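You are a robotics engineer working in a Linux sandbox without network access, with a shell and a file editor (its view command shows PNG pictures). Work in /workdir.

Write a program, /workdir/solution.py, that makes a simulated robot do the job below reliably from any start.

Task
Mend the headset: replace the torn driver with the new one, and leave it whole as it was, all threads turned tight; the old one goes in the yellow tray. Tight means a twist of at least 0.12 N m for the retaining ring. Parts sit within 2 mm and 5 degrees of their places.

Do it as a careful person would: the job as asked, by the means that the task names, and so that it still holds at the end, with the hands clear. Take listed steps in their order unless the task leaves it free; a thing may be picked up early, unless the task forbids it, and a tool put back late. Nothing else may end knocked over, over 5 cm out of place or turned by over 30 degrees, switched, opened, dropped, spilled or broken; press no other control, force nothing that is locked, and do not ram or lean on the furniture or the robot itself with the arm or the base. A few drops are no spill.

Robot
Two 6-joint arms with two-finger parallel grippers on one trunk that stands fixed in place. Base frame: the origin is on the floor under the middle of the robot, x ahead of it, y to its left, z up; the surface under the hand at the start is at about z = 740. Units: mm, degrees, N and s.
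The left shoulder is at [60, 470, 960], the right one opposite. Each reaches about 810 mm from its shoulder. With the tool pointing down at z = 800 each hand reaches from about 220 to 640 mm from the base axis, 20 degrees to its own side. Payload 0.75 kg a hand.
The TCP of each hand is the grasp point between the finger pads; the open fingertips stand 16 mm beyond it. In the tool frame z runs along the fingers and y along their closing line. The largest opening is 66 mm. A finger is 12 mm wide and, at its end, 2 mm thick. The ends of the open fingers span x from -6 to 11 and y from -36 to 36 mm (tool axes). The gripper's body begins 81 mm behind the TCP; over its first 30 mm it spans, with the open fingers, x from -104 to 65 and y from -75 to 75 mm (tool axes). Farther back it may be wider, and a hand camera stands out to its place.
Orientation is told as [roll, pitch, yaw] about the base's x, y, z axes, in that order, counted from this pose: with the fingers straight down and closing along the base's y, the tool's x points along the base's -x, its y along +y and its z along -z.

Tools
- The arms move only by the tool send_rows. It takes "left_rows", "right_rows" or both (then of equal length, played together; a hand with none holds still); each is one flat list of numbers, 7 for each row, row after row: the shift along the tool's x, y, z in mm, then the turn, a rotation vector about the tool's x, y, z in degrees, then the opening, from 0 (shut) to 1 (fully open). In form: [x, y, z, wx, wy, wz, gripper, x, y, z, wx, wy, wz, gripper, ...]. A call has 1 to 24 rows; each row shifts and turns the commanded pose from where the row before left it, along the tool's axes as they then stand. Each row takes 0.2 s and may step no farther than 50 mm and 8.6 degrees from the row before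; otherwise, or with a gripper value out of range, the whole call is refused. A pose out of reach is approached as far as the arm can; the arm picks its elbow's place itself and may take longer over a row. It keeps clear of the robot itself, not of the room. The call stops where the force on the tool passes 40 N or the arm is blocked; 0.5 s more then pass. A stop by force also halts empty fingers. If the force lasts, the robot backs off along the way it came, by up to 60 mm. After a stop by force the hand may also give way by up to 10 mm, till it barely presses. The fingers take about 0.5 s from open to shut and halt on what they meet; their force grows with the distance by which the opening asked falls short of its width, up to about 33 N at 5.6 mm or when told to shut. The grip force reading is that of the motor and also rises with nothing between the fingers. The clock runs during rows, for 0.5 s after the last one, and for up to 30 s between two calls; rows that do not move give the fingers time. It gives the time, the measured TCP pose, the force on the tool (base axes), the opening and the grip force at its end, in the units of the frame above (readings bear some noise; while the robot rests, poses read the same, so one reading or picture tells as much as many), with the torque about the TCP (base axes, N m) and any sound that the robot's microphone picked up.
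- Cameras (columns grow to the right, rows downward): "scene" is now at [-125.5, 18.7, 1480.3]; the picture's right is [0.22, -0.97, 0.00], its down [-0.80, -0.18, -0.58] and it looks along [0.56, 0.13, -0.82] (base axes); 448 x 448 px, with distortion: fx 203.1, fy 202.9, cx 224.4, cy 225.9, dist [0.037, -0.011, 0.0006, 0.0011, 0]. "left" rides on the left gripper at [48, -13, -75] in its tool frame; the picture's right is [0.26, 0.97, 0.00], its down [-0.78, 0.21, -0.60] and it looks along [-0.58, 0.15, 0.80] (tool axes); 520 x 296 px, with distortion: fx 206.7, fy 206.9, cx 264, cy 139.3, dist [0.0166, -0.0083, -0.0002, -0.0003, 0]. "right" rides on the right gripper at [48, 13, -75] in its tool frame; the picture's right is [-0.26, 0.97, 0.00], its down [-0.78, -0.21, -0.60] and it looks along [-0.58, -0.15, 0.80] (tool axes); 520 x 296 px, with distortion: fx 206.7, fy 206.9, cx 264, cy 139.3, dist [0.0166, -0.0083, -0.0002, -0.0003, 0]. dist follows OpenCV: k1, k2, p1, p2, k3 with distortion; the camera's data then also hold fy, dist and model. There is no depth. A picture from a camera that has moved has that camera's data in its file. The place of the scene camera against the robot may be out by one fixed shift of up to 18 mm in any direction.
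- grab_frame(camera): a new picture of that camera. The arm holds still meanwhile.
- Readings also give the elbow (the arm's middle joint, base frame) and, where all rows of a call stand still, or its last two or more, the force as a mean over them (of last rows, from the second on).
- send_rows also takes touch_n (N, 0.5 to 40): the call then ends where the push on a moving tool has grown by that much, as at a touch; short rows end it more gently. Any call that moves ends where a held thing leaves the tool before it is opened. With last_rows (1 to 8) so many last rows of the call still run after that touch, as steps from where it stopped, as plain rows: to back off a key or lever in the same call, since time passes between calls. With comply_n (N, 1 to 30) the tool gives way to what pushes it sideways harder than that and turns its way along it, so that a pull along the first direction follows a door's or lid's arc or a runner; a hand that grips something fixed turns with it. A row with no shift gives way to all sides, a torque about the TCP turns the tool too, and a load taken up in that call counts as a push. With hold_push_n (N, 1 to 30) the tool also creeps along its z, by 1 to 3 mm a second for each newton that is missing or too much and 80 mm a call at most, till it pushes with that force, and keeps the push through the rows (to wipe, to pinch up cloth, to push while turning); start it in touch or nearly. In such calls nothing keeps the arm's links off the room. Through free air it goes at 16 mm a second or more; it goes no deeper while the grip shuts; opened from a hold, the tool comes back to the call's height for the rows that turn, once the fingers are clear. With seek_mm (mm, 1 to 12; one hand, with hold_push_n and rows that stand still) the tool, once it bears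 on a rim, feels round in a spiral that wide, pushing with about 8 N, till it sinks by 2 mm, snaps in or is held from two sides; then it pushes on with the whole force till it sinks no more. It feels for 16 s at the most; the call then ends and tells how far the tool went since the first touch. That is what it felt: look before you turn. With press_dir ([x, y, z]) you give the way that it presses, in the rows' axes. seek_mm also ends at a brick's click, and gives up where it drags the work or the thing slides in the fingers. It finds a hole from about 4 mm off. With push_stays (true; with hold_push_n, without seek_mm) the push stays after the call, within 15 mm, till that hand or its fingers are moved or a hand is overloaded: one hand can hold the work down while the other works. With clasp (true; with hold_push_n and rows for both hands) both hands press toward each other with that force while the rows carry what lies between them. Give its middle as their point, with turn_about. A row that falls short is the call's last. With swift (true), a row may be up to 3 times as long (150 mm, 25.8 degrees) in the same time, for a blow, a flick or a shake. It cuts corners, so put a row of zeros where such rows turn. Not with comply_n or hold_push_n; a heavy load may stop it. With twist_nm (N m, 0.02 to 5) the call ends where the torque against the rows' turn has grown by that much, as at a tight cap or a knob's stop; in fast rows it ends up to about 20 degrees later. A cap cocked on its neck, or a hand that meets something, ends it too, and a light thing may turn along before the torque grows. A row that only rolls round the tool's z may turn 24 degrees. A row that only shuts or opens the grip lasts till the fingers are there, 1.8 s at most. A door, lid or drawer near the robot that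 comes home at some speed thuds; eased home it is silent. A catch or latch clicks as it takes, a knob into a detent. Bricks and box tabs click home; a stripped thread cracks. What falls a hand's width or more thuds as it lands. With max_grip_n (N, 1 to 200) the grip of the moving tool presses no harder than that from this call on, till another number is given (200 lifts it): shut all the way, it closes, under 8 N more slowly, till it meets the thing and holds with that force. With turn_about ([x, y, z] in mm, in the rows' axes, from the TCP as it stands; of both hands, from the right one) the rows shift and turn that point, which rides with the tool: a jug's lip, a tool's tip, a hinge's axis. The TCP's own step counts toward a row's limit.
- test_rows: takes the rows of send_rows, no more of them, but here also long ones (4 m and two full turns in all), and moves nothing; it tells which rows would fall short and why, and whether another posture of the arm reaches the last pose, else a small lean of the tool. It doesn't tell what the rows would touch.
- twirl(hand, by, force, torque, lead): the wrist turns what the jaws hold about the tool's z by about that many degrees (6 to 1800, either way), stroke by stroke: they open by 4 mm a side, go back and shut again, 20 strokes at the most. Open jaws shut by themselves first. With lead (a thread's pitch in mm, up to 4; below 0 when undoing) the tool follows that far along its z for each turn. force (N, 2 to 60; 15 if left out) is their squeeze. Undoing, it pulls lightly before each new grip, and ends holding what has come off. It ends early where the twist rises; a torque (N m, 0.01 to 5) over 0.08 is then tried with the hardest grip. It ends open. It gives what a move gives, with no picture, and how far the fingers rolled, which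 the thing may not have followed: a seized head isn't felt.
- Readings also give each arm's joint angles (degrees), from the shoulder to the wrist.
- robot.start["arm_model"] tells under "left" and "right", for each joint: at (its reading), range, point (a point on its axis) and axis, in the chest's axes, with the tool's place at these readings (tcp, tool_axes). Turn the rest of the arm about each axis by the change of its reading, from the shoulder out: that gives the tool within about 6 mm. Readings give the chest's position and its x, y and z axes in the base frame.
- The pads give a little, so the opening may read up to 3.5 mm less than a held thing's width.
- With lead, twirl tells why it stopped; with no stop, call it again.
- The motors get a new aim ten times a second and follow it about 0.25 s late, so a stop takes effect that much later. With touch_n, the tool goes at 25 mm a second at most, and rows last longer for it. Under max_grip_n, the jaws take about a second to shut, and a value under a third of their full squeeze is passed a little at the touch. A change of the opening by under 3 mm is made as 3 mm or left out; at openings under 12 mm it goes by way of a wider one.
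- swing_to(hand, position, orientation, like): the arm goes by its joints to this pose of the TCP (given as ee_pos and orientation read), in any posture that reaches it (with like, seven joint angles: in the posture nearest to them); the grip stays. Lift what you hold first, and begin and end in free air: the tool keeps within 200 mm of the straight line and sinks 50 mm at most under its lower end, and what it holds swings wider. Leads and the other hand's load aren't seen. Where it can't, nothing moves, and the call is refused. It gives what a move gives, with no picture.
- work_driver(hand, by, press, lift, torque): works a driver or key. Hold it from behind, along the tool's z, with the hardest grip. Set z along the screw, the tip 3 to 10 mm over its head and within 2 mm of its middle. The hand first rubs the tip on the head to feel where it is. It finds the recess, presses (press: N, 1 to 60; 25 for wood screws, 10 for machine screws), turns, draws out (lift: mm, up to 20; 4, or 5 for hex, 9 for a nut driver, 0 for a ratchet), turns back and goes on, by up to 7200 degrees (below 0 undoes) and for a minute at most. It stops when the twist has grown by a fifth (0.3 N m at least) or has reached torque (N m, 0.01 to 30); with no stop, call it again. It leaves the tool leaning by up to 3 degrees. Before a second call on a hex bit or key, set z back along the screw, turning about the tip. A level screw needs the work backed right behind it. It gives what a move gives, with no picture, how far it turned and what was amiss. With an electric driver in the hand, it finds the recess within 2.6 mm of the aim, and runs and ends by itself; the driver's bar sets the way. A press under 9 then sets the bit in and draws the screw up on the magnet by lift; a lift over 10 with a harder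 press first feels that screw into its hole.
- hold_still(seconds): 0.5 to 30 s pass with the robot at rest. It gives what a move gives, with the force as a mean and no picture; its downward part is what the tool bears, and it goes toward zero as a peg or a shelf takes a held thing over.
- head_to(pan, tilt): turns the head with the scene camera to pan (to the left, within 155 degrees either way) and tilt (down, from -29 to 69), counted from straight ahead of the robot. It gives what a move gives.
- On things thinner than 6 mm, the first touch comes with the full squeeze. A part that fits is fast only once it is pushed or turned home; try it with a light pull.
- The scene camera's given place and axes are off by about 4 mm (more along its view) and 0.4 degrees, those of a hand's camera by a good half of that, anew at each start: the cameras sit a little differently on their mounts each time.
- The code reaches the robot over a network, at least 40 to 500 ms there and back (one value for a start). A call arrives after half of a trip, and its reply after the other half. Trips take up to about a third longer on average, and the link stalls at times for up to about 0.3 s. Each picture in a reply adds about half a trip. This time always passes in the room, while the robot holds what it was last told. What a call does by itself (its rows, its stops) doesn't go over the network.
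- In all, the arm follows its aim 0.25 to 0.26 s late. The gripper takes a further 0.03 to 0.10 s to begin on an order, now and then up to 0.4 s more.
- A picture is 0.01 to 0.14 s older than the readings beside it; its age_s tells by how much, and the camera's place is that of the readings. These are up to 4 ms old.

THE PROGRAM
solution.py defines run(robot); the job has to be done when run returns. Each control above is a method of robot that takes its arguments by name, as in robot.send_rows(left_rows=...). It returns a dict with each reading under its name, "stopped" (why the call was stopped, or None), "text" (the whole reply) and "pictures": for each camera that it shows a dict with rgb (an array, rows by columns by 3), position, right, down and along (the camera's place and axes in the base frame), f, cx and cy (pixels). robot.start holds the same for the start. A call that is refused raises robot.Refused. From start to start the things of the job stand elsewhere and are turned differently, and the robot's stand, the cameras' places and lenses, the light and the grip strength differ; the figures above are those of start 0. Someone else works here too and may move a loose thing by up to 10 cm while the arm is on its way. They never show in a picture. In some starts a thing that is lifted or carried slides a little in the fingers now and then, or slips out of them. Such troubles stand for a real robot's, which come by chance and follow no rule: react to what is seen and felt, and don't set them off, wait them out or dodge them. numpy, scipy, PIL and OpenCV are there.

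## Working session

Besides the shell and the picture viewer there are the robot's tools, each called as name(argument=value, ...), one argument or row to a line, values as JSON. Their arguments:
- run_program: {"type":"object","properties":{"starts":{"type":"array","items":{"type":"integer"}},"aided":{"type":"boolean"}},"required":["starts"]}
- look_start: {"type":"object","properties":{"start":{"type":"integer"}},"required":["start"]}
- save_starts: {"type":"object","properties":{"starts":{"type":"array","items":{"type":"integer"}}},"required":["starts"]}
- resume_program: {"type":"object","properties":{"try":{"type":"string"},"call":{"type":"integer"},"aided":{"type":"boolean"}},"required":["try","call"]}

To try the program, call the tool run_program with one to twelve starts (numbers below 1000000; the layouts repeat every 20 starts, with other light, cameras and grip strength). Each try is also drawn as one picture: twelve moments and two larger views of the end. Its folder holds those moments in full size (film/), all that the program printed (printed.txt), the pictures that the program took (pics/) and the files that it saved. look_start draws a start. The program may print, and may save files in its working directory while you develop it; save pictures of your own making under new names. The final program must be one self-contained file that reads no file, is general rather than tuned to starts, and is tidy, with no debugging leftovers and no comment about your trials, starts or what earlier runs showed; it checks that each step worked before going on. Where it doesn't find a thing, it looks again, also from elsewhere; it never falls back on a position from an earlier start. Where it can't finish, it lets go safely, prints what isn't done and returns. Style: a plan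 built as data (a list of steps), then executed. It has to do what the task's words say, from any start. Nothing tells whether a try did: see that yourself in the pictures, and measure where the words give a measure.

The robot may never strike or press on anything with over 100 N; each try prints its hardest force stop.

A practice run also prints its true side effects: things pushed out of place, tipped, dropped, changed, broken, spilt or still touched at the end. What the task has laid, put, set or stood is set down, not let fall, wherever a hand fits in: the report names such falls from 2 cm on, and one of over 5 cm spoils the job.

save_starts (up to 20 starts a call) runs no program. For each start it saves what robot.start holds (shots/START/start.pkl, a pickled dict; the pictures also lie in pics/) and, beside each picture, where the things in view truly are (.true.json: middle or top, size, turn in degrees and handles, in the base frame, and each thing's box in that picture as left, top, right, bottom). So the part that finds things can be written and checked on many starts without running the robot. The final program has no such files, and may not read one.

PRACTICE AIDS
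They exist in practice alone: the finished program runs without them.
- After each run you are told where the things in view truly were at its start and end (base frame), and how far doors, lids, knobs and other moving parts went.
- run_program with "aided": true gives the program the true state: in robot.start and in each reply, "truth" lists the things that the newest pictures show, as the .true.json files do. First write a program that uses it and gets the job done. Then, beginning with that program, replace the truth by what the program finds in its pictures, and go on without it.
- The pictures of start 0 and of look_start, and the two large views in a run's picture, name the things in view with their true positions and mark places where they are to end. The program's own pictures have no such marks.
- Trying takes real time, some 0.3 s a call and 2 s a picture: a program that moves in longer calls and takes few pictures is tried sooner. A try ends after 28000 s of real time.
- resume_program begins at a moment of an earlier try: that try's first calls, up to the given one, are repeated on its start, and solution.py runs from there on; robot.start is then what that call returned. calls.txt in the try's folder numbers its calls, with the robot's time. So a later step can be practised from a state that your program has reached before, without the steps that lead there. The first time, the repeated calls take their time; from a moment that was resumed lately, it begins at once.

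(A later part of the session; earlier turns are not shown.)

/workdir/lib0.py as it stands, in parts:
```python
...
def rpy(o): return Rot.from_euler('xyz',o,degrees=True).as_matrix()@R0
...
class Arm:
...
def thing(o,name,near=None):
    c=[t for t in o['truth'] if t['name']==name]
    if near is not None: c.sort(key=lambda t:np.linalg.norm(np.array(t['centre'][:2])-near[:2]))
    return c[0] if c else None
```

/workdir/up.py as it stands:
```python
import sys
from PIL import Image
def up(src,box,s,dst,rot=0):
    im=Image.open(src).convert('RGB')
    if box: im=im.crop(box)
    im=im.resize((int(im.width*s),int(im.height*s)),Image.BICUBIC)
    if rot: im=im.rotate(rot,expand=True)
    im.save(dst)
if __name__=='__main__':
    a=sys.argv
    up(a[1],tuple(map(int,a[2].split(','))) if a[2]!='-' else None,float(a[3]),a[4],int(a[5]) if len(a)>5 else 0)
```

View /workdir/v/a.png

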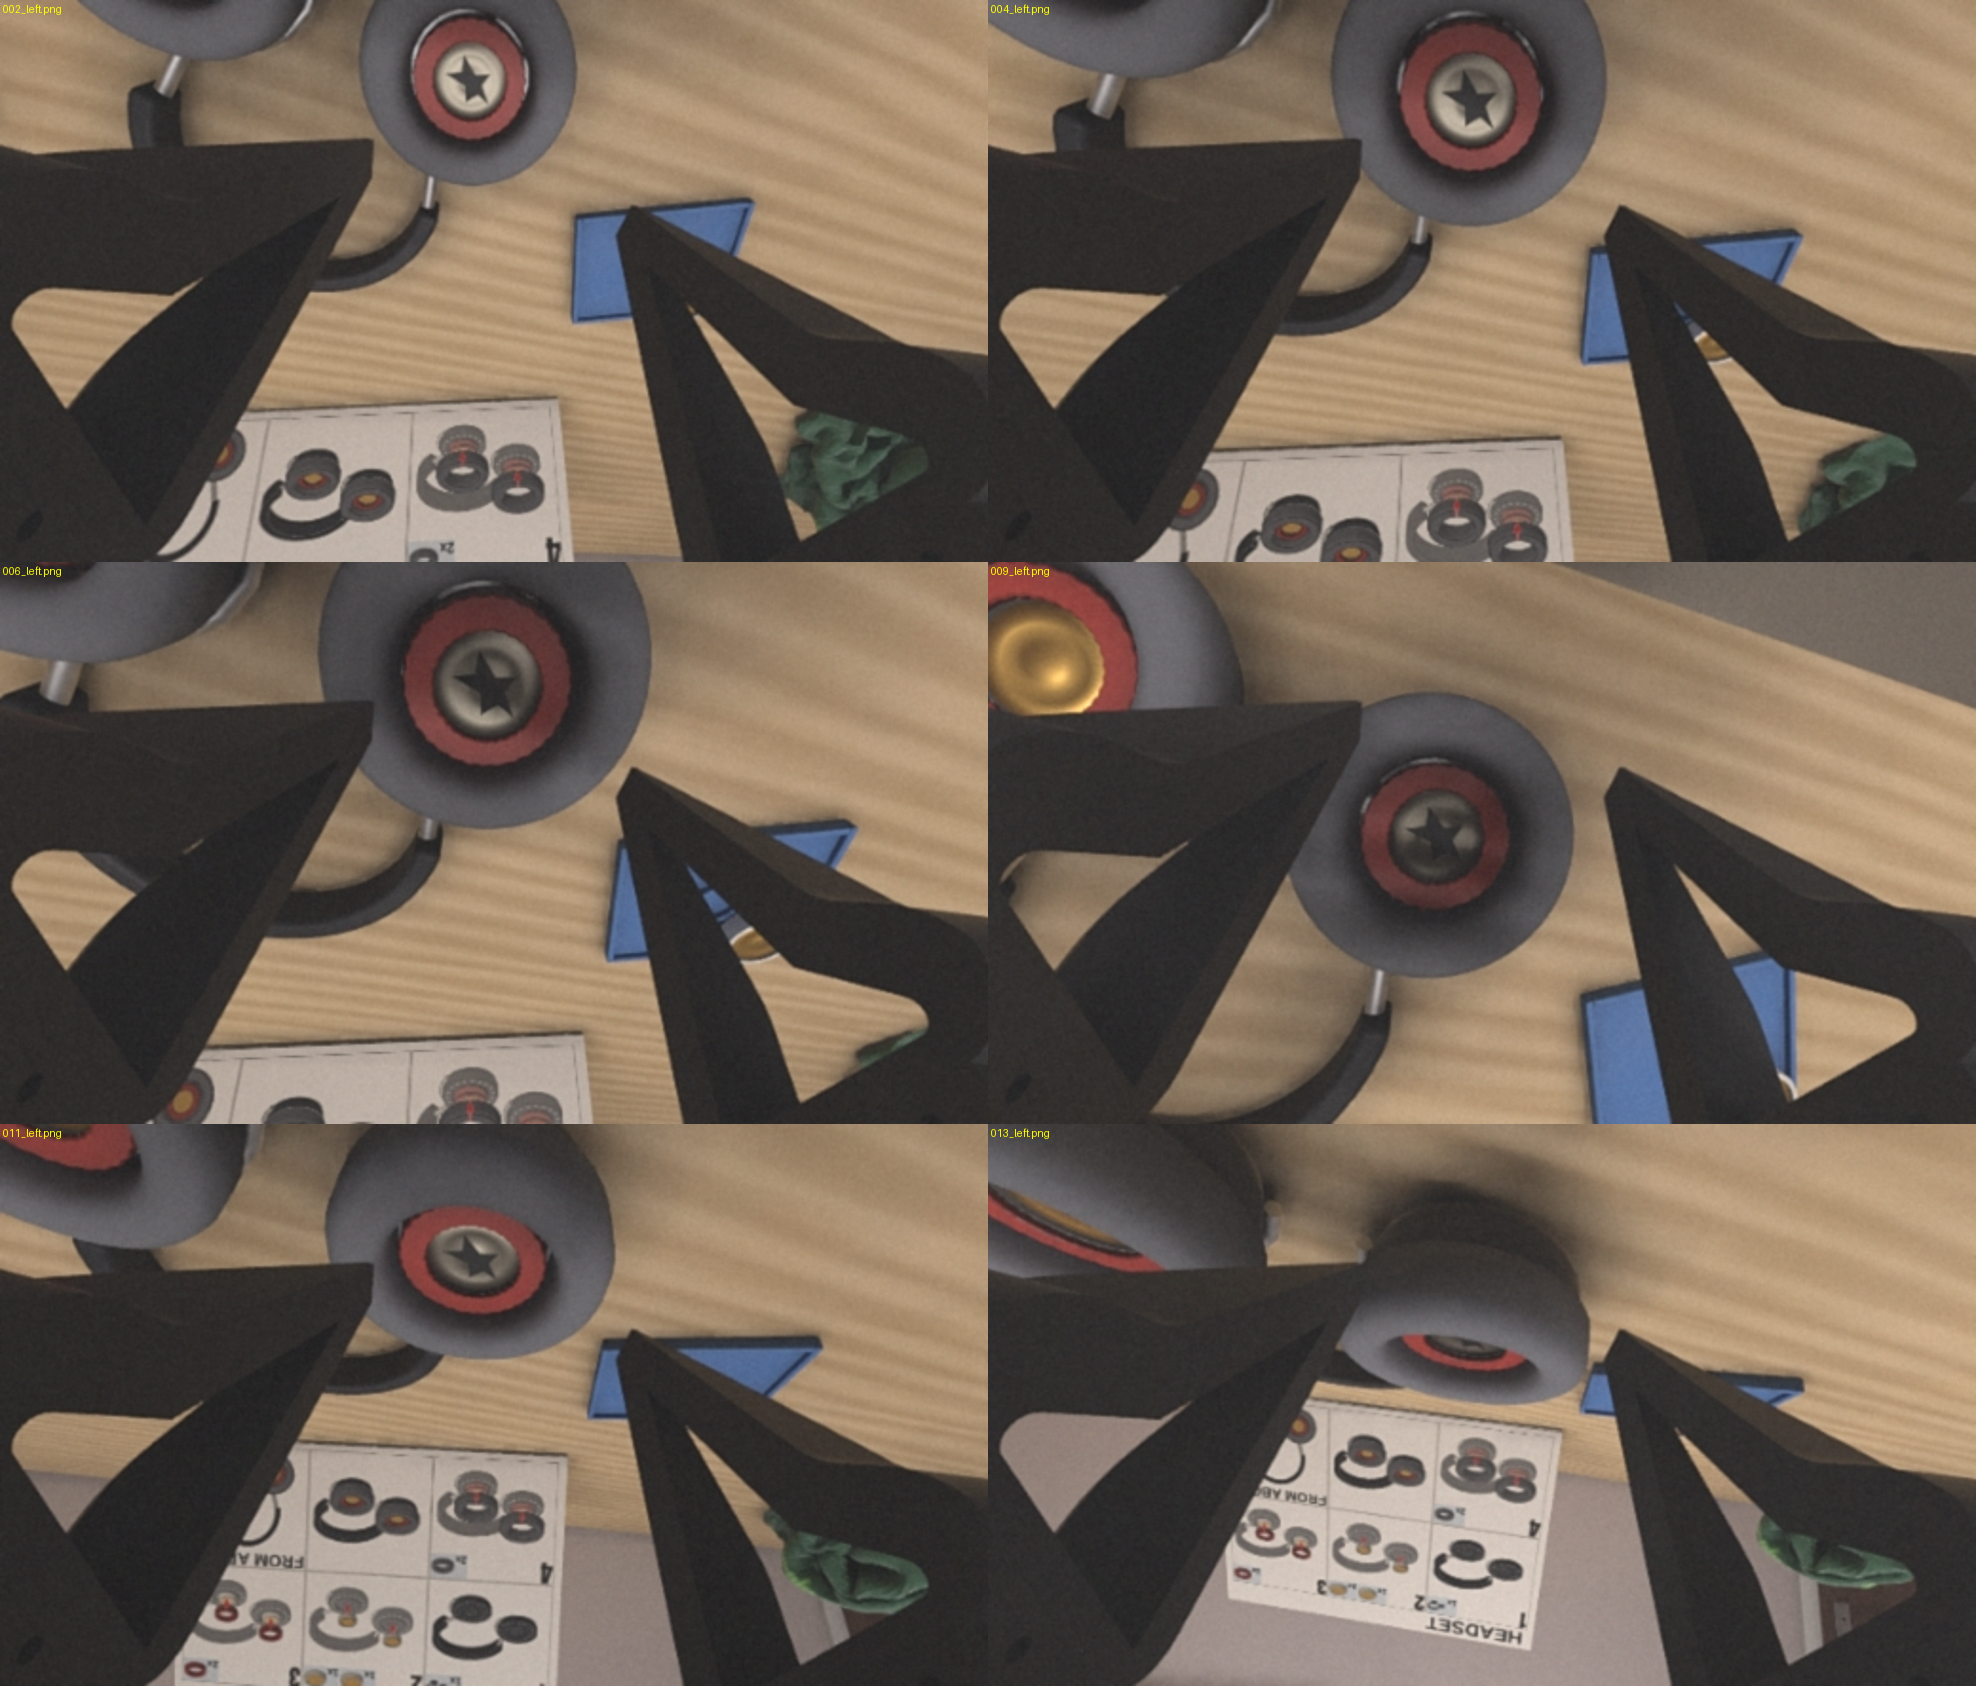

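View /workdir/v/b.png

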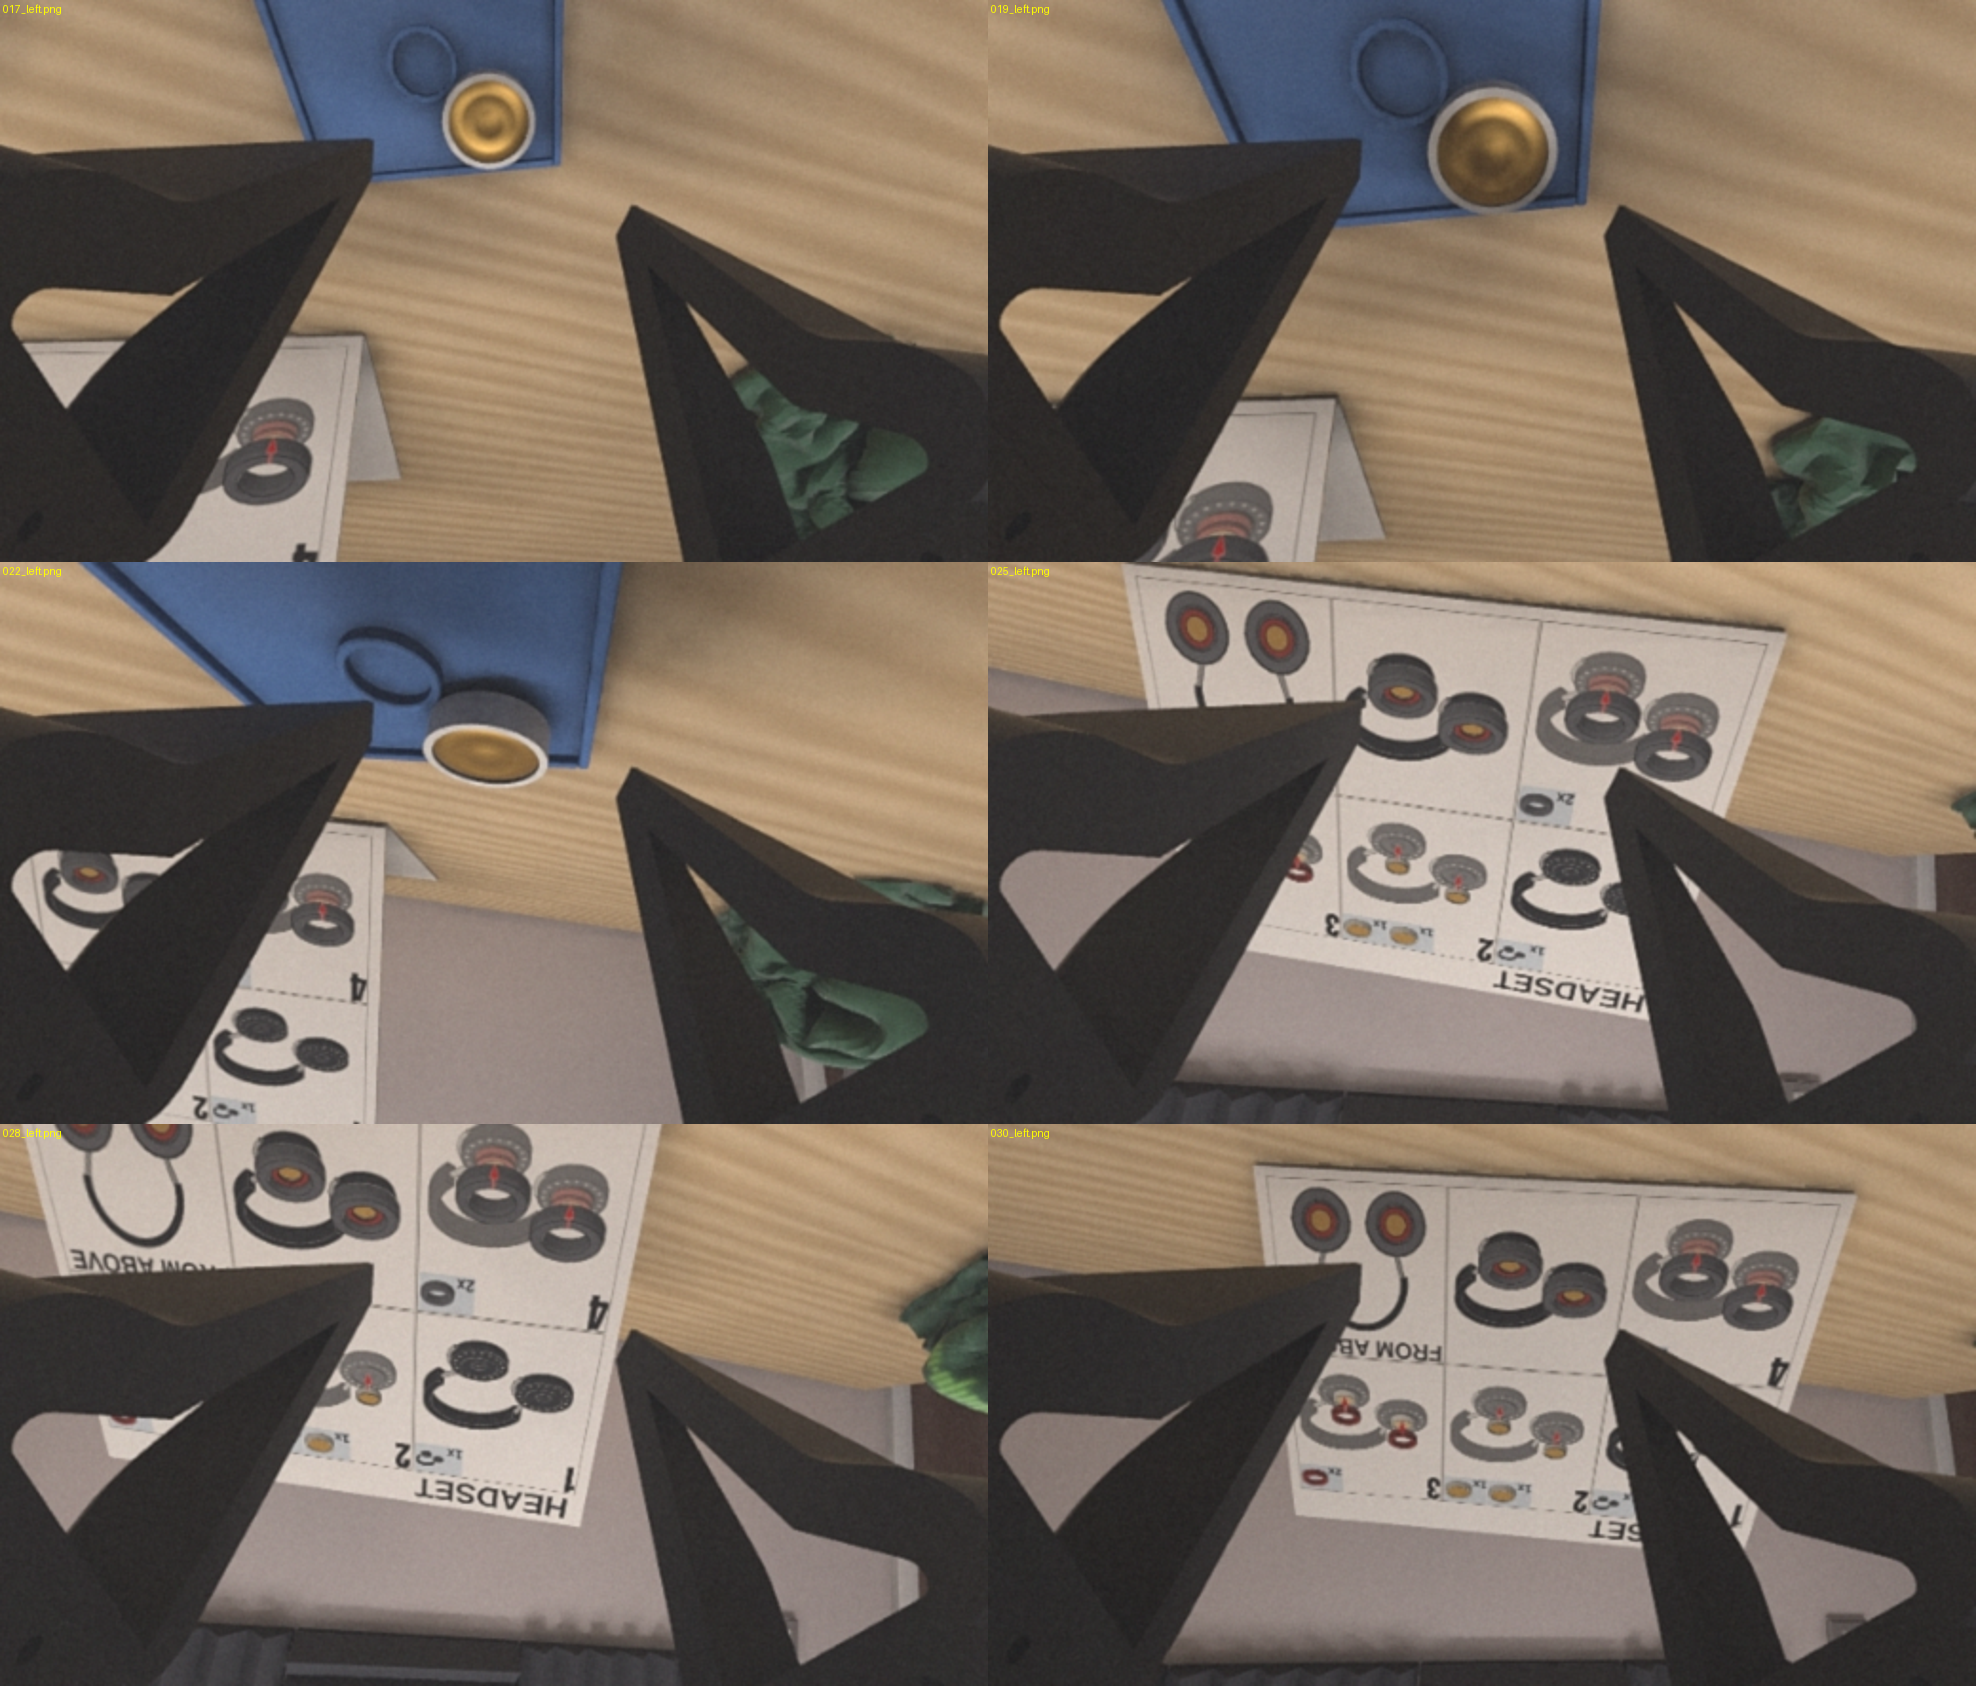

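```bash
cd /workdir; python3 up.py runs/002_start0/pics/028_left.png 100,0,360,200 5 v/a.png 180; python3 - <<'E'
import pickle,numpy as np
log=pickle.load(open('/workdir/runs/002_start0/log.pkl','rb'))
for tag,o in log[:3]:
    print(tag,o.keys()); print(o['truth'][:3]); print({k:v for k,v in o['pictures']['left'].items() if k!='rgb'})
E
```

```text
a dict_keys(['stopped', 'text', 'taken', 'truth', 'pictures'])
[{'name': 'studio headset', 'centre': [453.0, 65.0, 753.0], 'size': [225.0, 222.0, 26.0], 'yaw': -104.0, 'tilt': 0, 'foot_top_z': [740.0, 767.0]}, {'name': 'new driver', 'centre': [514.0, 335.0, 754.0], 'size': [40.0, 40.0, 16.0], 'yaw': 156.0, 'tilt': 0, 'foot_top_z': [746.0, 762.0]}, {'name': 'good driver', 'centre': [373.0, 21.0, 767.0], 'size': [40.0, 40.0, 16.0], 'yaw': -104.0, 'tilt': 0, 'foot_top_z': [758.0, 775.0]}]
{'position': array([355.4, 132.8, 976.7]), 'right': array([-0.257 ,  0.9663,  0.0068]), 'down': array([0.7783, 0.2028, 0.5942]), 'along': array([ 0.5728,  0.158 , -0.8043]), 'f': 206.7, 'cx': 264.0, 'cy': 139.3, 'fy': 206.9, 'dist': array([ 0.0166, -0.0083, -0.0002, -0.0003,  0.    ]), 'model': 'radial', 'age_s': 0.037}
b dict_keys(['stopped', 'text', 'taken', 'truth', 'pictures'])
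[{'name': 'studio headset', 'centre': [453.0, 65.0, 753.0], 'size': [225.0, 222.0, 26.0], 'yaw': -104.0, 'tilt': 0, 'foot_top_z': [740.0, 767.0]}, {'name': 'new driver', 'centre': [514.0, 335.0, 754.0], 'size': [40.0, 40.0, 16.0], 'yaw': 156.0, 'tilt': 0, 'foot_top_z': [746.0, 762.0]}, {'name': 'good driver', 'centre': [373.0, 21.0, 767.0], 'size': [40.0, 40.0, 16.0], 'yaw': -104.0, 'tilt': 0, 'foot_top_z': [758.0, 775.0]}]
{'position': array([357.4, 129.8, 931.2]), 'right': array([-0.2576,  0.9662, -0.0067]), 'down': array([0.7714, 0.2097, 0.6008]), 'along': array([ 0.5819,  0.1496, -0.7994]), 'f': 206.7, 'cx': 264.0, 'cy': 139.3, 'fy': 206.9, 'dist': array([ 0.0166, -0.0083, -0.0002, -0.0003,  0.    ]), 'model': 'radial', 'age_s': 0.031}
c dict_keys(['stopped', 'text', 'taken', 'truth', 'pictures'])
[{'name': 'studio headset', 'centre': [453.0, 65.0, 753.0], 'size': [225.0, 222.0, 26.0], 'yaw': -104.0, 'tilt': 0, 'foot_top_z': [740.0, 767.0]}, {'name': 'new driver', 'centre': [514.0, 335.0, 754.0], 'size': [40.0, 40.0, 16.0], 'yaw': 156.0, 'tilt': 0, 'foot_top_z': [746.0, 762.0]}, {'name': 'good driver', 'centre': [373.0, 21.0, 767.0], 'size': [40.0, 40.0, 16.0], 'yaw': -104.0, 'tilt': 0, 'foot_top_z': [758.0, 775.0]}]
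{'position': array([358.6, 128.6, 901.9]), 'right': array([-0.2575,  0.9662, -0.0066]), 'down': array([0.7716, 0.2097, 0.6006]), 'along': array([ 0.5817,  0.1495, -0.7995]), 'f': 206.7, 'cx': 264.0, 'cy': 139.3, 'fy': 206.9, 'dist': array([ 0.0166, -0.0083, -0.0002, -0.0003,  0.    ]), 'model': 'radial', 'age_s': 0.022}
```

View /workdir/v/a.png

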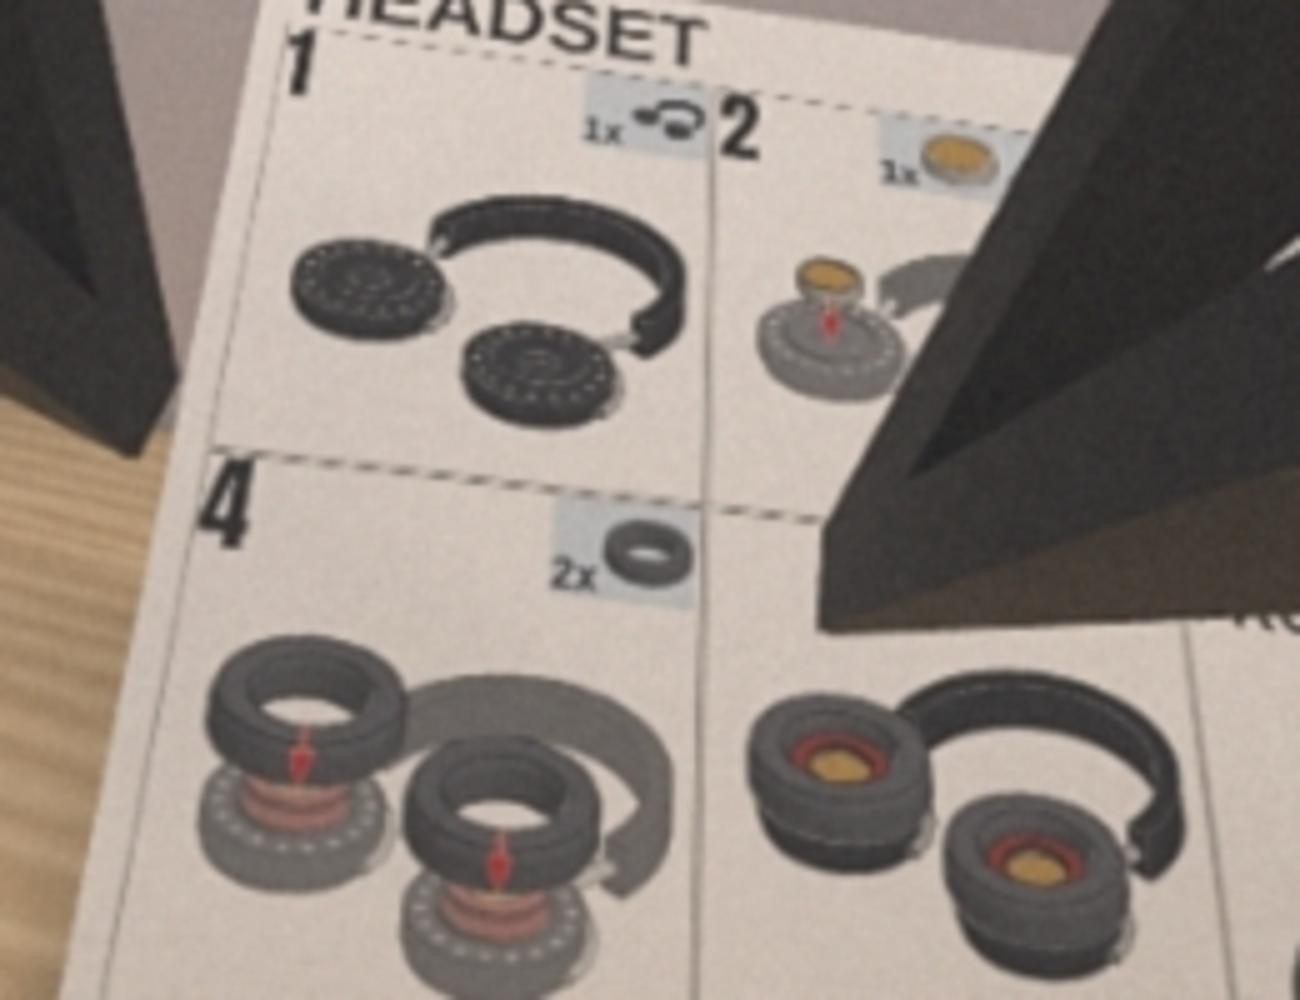

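```bash
cd /workdir; cat > vis0.py <<'E'
import numpy as np, cv2
from scipy import ndimage as ndi
from scipy.optimize import least_squares
from scipy.spatial.transform import Rotation as Rot
np.set_printoptions(precision=2,suppress=True,linewidth=200)
class Pic:
    def __init__(s,d):
        s.rgb=np.asarray(d['rgb'],np.float32); s.d=d
        s.p=np.array(d['position'],float)
        M=np.array([d['right'],d['down'],d['along']],float).T
        u,_,v=np.linalg.svd(M); s.R=u@v
        s.f=np.array([d['f'],d.get('fy',d['f'])]); s.c=np.array([d['cx'],d['cy']]); s.k=np.array(d['dist'],float)
    def pix(s,X):
        x=X[...,0]/X[...,2]; y=X[...,1]/X[...,2]; r=x*x+y*y; k1,k2,p1,p2,k3=s.k
        g=1+r*(k1+r*(k2+r*k3))
        return np.stack([x*g+2*p1*x*y+p2*(r+2*x*x),y*g+p1*(r+2*y*y)+2*p2*x*y],-1)*s.f+s.c
    def proj(s,P): return s.pix((np.asarray(P,float)-s.p)@s.R)
    def ray(s,uv):
        uv=np.asarray(uv,float); x=(uv-s.c)/s.f
        X=np.concatenate([x,np.ones(x.shape[:-1]+(1,))],-1)
        for _ in range(6): X[...,:2]+=(uv-s.pix(X))/s.f
        return X@s.R.T
    def on(s,uv,z):
        d=s.ray(uv); return s.p+d*((z-s.p[2])/d[...,2:])
def red(rgb): return rgb@np.array([1,-1.6,.6],np.float32)
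def samp(F,uv): return ndi.map_coordinates(F,[uv[...,1],uv[...,0]],order=1,mode='constant',cval=np.nan)
def basis(n):
    a=np.cross([0,1,0],n); a/=np.linalg.norm(a); return a,np.cross(n,a)
def unit(v): return v/np.linalg.norm(v)
def circ(c,n,r,h,t):
    a,b=basis(n); return c+h*n+r*(np.cos(t)[:,None]*a+np.sin(t)[:,None]*b)
def edges(pic,F,c,n,r,h,sign,w,N=90,minstep=8):
    t=np.arange(N)*2*np.pi/N
    P=pic.proj(circ(c,n,r,h,t)); T=pic.proj(circ(c,n,r,h,t+.01))-P
    nr=np.stack([T[:,1],-T[:,0]],-1); nr/=np.linalg.norm(nr,axis=1)[:,None]
    o=pic.proj(circ(c,n,r+.1,h,t))-P; nr*=np.sign((nr*o).sum(1))[:,None]
    d=np.arange(-w-2,w+2.01,.25)
    tg=np.stack([-nr[:,1],nr[:,0]],-1)
    pr=np.mean([samp(F,P[:,None]+d[None,:,None]*nr[:,None]+k*tg[:,None]) for k in(-1,0,1)],0)
    g=sign*ndi.gaussian_filter1d(pr,3,axis=1,order=1)*4
    g=np.nan_to_num(g); gi=g[:,8:-8]; i=gi.argmax(1); m=gi.max(1)
    ok=(i>0)&(i<gi.shape[1]-1)&(m>minstep)&np.isfinite(pr).all(1)
    i=i+8; k=np.arange(N); a,b,cc=g[k,i-1],g[k,i],g[k,i+1]
    off=d[i]+.25*.5*(a-cc)/np.minimum(a-2*b+cc,-1e-6)
    return (P+off[:,None]*nr)[ok],t[ok],nr[ok],m[ok]
E
cat > t1.py <<'E'
from vis0 import *
import pickle
log=pickle.load(open('runs/002_start0/log.pkl','rb'))
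out=[]
for tag,o in log[:5]:
    pic=Pic(o['pictures']['left']); F=red(pic.rgb)
    lab,n=ndi.label(ndi.gaussian_filter(F,1)>25)
    best=None
    for i in range(1,n+1):
        m=ndi.binary_fill_holes(lab==i)
        if m.sum()<500: continue
        ys,xs=np.nonzero(m); c=pic.on(np.array([xs.mean(),ys.mean()]),778)
        if np.linalg.norm(c[:2]-[403,142])<40: best=c
    c=best; n=np.array([0,0,1.]); ri=17.
    for w in (6,4,2,2):
        E=[edges(pic,F,c,n,25.6,0,-1,w,minstep=4),edges(pic,F,c,n,ri,0,1,w,minstep=4)]
        def res(x):
            nn=unit(np.array([x[3],x[4],1.]))
            return np.concatenate([((pic.proj(circ(x[:3],nn,r,0,e[1]))-e[0])*e[2]).sum(1) for e,r in zip(E,(25.6,x[5]))])
        s=least_squares(res,[*c,n[0]/n[2],n[1]/n[2],ri],loss='cauchy',f_scale=.3)
        c=s.x[:3]; n=unit(np.array([s.x[3],s.x[4],1.])); ri=s.x[5]
    print(tag,c-[403,142,778.3],np.degrees(n[:2]),ri,len(s.fun),np.median(abs(s.fun)))
    im=cv2.resize(pic.rgb.astype(np.uint8),None,fx=5,fy=5,interpolation=cv2.INTER_CUBIC)
    for e in E:
        for p in e[0]: cv2.circle(im,tuple(np.round((p+.5)*5-.5).astype(int).tolist()),1,(0,255,0),-1)
    u=((pic.proj(c)+.5)*5).astype(int); im=np.pad(im,((300,300),(300,300),(0,0)))
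    out.append(im[u[1]:u[1]+600,u[0]:u[0]+600])
cv2.imwrite('v/a.png',np.hstack(out[2:])[...,::-1])
E
python3 t1.py
```

```text
a [ -4.73 -11.83   0.99] [-3.4   3.22] 16.71783093762777 180 0.12603360955063223
b [ -5.9  -10.     0.27] [-22.93  -3.35] 16.68532894323799 180 0.2661592203684778
c [-5.36 -8.78 -3.19] [-34.04  -7.99] 17.41816156588784 143 0.2010825175952441
d [-4.43 -8.75 -0.27] [-3.56  1.7 ] 16.838083242569855 180 0.23271656260476026
e [-10.    -7.88  -0.8 ] [-0.31  2.07] 16.680874123517544 164 0.16615211742754335
```

View /workdir/v/a.png

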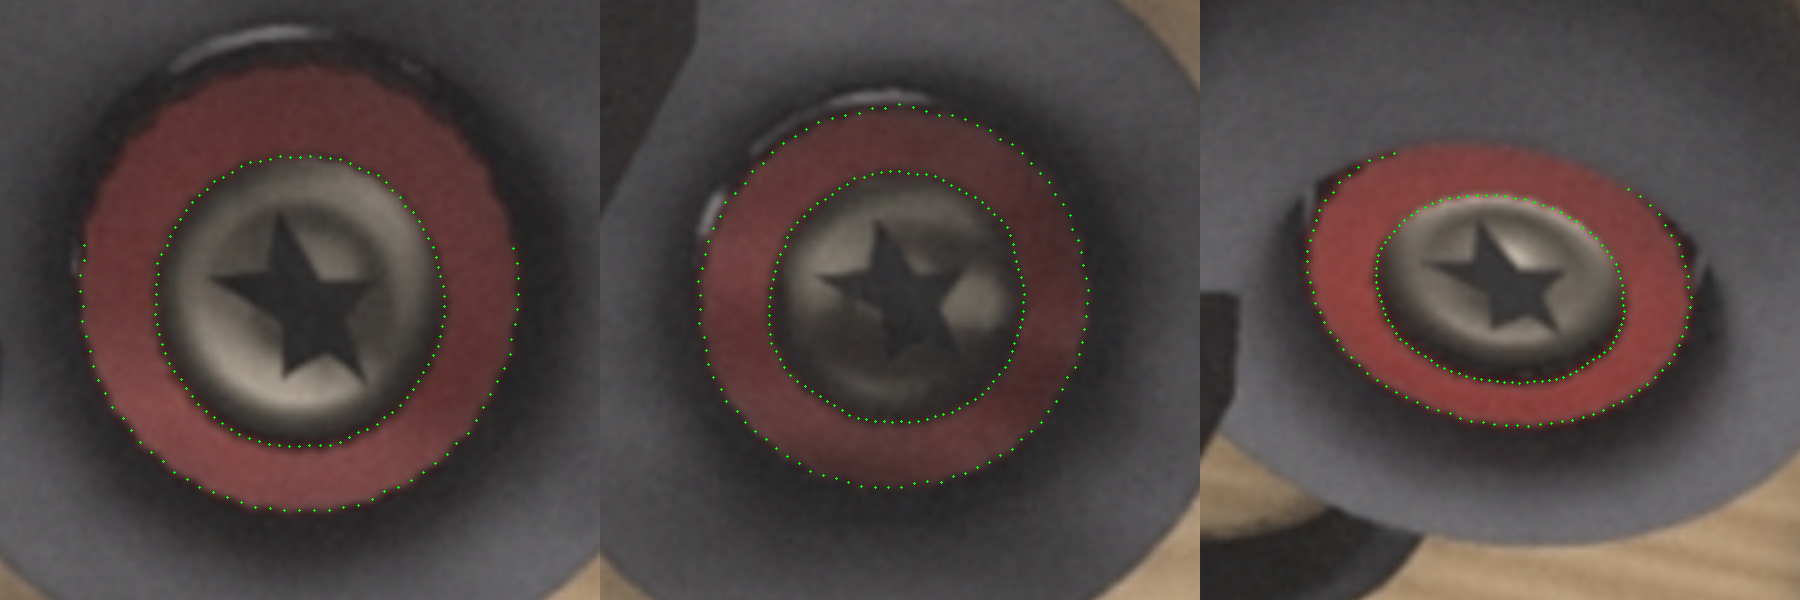

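```bash
cd /workdir; cat lib0.py > solution.py; cat >> solution.py <<'E'
def run(robot):
    L=Arm(robot,'left')
    s=robot.start
    c=np.array(thing(s,'torn driver')['centre']); c2=np.array(thing(s,'good driver')['centre'])
    log=[]; mv=[]
    def go(p,R=None,g=None,still=2):
        o=L.go(p,R,g,still=still); mv.append((L.p.copy(),L.R.copy(),{k:v for k,v in o.items() if k!='pictures'}))
    def snap(tag):
        o=robot.grab_frame(camera='left'); log.append((tag,o,mv[-1]))
    m=(c+c2)/2
    for d,z,o in [((0,0),900,(0,0,0)),((-50,0),900,(0,0,0)),((-50,40),880,(0,0,0)),((-50,60),850,(0,0,0)),((-30,60),830,(0,0,0)),((0,60),830,(0,0,0)),
                  ((0,60),830,(0,0,-40)),((0,60),830,(0,0,-80)),((0,60),830,(0,0,-40)),((0,60),830,(0,0,0)),((0,60),830,(0,0,40)),((0,60),830,(0,0,80)),((0,60),830,(0,0,120)),
                  ((0,60),830,(0,0,0)),((0,60),850,(0,10,0)),((0,60),850,(0,0,0)),((0,60),850,(0,-10,0)),((0,60),850,(0,0,0)),((0,60),850,(10,0,0)),((0,60),850,(0,0,0)),((0,60),850,(-10,0,0)),((0,60),850,(0,0,0)),
                  ((-60,150),880,(0,0,0)),((0,200),880,(0,0,0)),((-100,0),880,(0,0,0))]:
        go([m[0]+d[0],m[1]+d[1],z],rpy(o)); snap('x')
    rng=np.random.default_rng(0)
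    p=np.array([c[0],c[1],850.]); go(p,rpy([0,0,0]))
    for ax in range(3):
        for sg in (1,1,1,1,1,1,1,1,-1,-1,-1,-1,-1,-1,-1,-1,-1,-1,-1,-1,1,1,1,1):
            p=p.copy(); p[ax]+=2*sg; go(p,still=1)
    for i in range(30):
        go(np.array([c[0],c[1],860.])+rng.normal(0,10,3),rpy(rng.normal(0,2,3)))
    pickle.dump((log,mv,s),open('log.pkl','wb'))
E
```

```text
(no output)
```

run_program(
  starts=[0,3,5],
  aided=true,
)

```text
start 0: the program ran to its end; ended at 181 s after 153 calls; force stops 0; side effects: none; picture: runs/003_start0/film.png
truly, at the start (base frame, mm): studio headset middle [453.0, 65.0, 753.0], turned -104.0 degrees; new driver middle [514.0, 335.0, 754.0], turned 156.0 degrees; good driver middle [373.0, 21.0, 767.0], turned -104.0 degrees; retaining ring middle [403.0, 142.0, 771.0], turned -104.0 degrees; ear pad middle [403.0, 142.0, 777.0], turned -104.0 degrees; retaining ring middle [373.0, 21.0, 771.0], turned -104.0 degrees; ear pad middle [373.0, 21.0, 777.0], turned -104.0 degrees; torn driver middle [403.0, 142.0, 767.0], turned -104.0 degrees; scrap top [449.0, -178.0, 744.0], turned -80.0 degrees; yellow tray middle [449.0, -178.0, 754.0], turned -80.0 degrees; blue spares tray middle [501.0, 303.0, 745.0], turned -71.0 degrees
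truly, at the end (base frame, mm): studio headset middle [453.0, 65.0, 753.0], turned -104.0 degrees; new driver middle [514.0, 335.0, 754.0], turned 156.0 degrees; good driver middle [373.0, 21.0, 767.0], turned -104.0 degrees; retaining ring middle [403.0, 142.0, 771.0], turned -104.0 degrees; ear pad middle [403.0, 142.0, 777.0], turned -104.0 degrees; retaining ring middle [373.0, 21.0, 771.0], turned -104.0 degrees; ear pad middle [373.0, 21.0, 777.0], turned -104.0 degrees; torn driver middle [403.0, 142.0, 767.0], turned -104.0 degrees; scrap top [449.0, -178.0, 744.0], turned -80.0 degrees; blue spares tray middle [501.0, 303.0, 745.0], turned -71.0 degrees; yellow tray middle [449.0, -178.0, 754.0], turned -80.0 degrees; headset leaflet middle [818.0, 109.0, 873.0], turned -76.0 degrees

start 3: the program ran to its end; ended at 151 s after 153 calls; force stops 0; side effects: none; picture: runs/003_start3/film.png
truly, at the start (base frame, mm): studio headset middle [413.0, 36.0, 753.0], turned -94.0 degrees; new driver middle [424.0, 265.0, 754.0], turned -78.0 degrees; good driver middle [342.0, -21.0, 767.0], turned -94.0 degrees; retaining ring middle [350.0, 102.0, 771.0], turned -94.0 degrees; ear pad middle [350.0, 102.0, 777.0], turned -94.0 degrees; retaining ring middle [342.0, -21.0, 771.0], turned -94.0 degrees; ear pad middle [342.0, -21.0, 777.0], turned -94.0 degrees; torn driver middle [350.0, 102.0, 767.0], turned -94.0 degrees; scrap top [392.0, -200.0, 744.0], turned -97.0 degrees; yellow tray middle [392.0, -200.0, 754.0], turned -97.0 degrees; blue spares tray middle [424.0, 265.0, 745.0], turned -78.0 degrees; headset leaflet middle [734.0, 50.0, 873.0], turned -77.0 degrees
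truly, at the end (base frame, mm): studio headset middle [413.0, 36.0, 753.0], turned -94.0 degrees; new driver middle [424.0, 265.0, 754.0], turned -78.0 degrees; good driver middle [342.0, -21.0, 767.0], turned -94.0 degrees; retaining ring middle [350.0, 102.0, 771.0], turned -94.0 degrees; ear pad middle [350.0, 102.0, 777.0], turned -94.0 degrees; retaining ring middle [342.0, -21.0, 771.0], turned -94.0 degrees; ear pad middle [342.0, -21.0, 777.0], turned -94.0 degrees; torn driver middle [350.0, 102.0, 767.0], turned -94.0 degrees; scrap top [392.0, -200.0, 744.0], turned -97.0 degrees; blue spares tray middle [424.0, 265.0, 745.0], turned -78.0 degrees; yellow tray middle [392.0, -200.0, 754.0], turned -97.0 degrees; headset leaflet middle [734.0, 50.0, 873.0], turned -77.0 degrees

start 5: the program ran to its end; ended at 177 s after 153 calls; force stops 0; side effects: none; picture: runs/003_start5/film.png
truly, at the start (base frame, mm): studio headset middle [409.0, 80.0, 753.0], turned -79.0 degrees; new driver middle [447.0, 275.0, 754.0], turned -62.0 degrees; good driver middle [355.0, 7.0, 767.0], turned -79.0 degrees; retaining ring middle [332.0, 129.0, 771.0], turned -79.0 degrees; ear pad middle [332.0, 129.0, 777.0], turned -79.0 degrees; retaining ring middle [355.0, 7.0, 771.0], turned -79.0 degrees; ear pad middle [355.0, 7.0, 777.0], turned -79.0 degrees; torn driver middle [332.0, 129.0, 767.0], turned -79.0 degrees; scrap top [441.0, -148.0, 744.0], turned -91.0 degrees; yellow tray middle [441.0, -148.0, 754.0], turned -91.0 degrees; blue spares tray middle [465.0, 301.0, 745.0], turned -110.0 degrees; headset leaflet middle [708.0, 86.0, 873.0], turned -73.0 degrees
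truly, at the end (base frame, mm): studio headset middle [409.0, 80.0, 753.0], turned -79.0 degrees; new driver middle [447.0, 275.0, 754.0], turned -62.0 degrees; good driver middle [355.0, 7.0, 767.0], turned -79.0 degrees; retaining ring middle [332.0, 129.0, 771.0], turned -79.0 degrees; ear pad middle [332.0, 129.0, 777.0], turned -79.0 degrees; retaining ring middle [355.0, 7.0, 771.0], turned -79.0 degrees; ear pad middle [355.0, 7.0, 777.0], turned -79.0 degrees; torn driver middle [332.0, 129.0, 767.0], turned -79.0 degrees; scrap top [441.0, -148.0, 744.0], turned -91.0 degrees; blue spares tray middle [465.0, 301.0, 745.0], turned -110.0 degrees; yellow tray middle [441.0, -148.0, 754.0], turned -91.0 degrees; headset leaflet middle [708.0, 86.0, 873.0], turned -73.0 degrees
```

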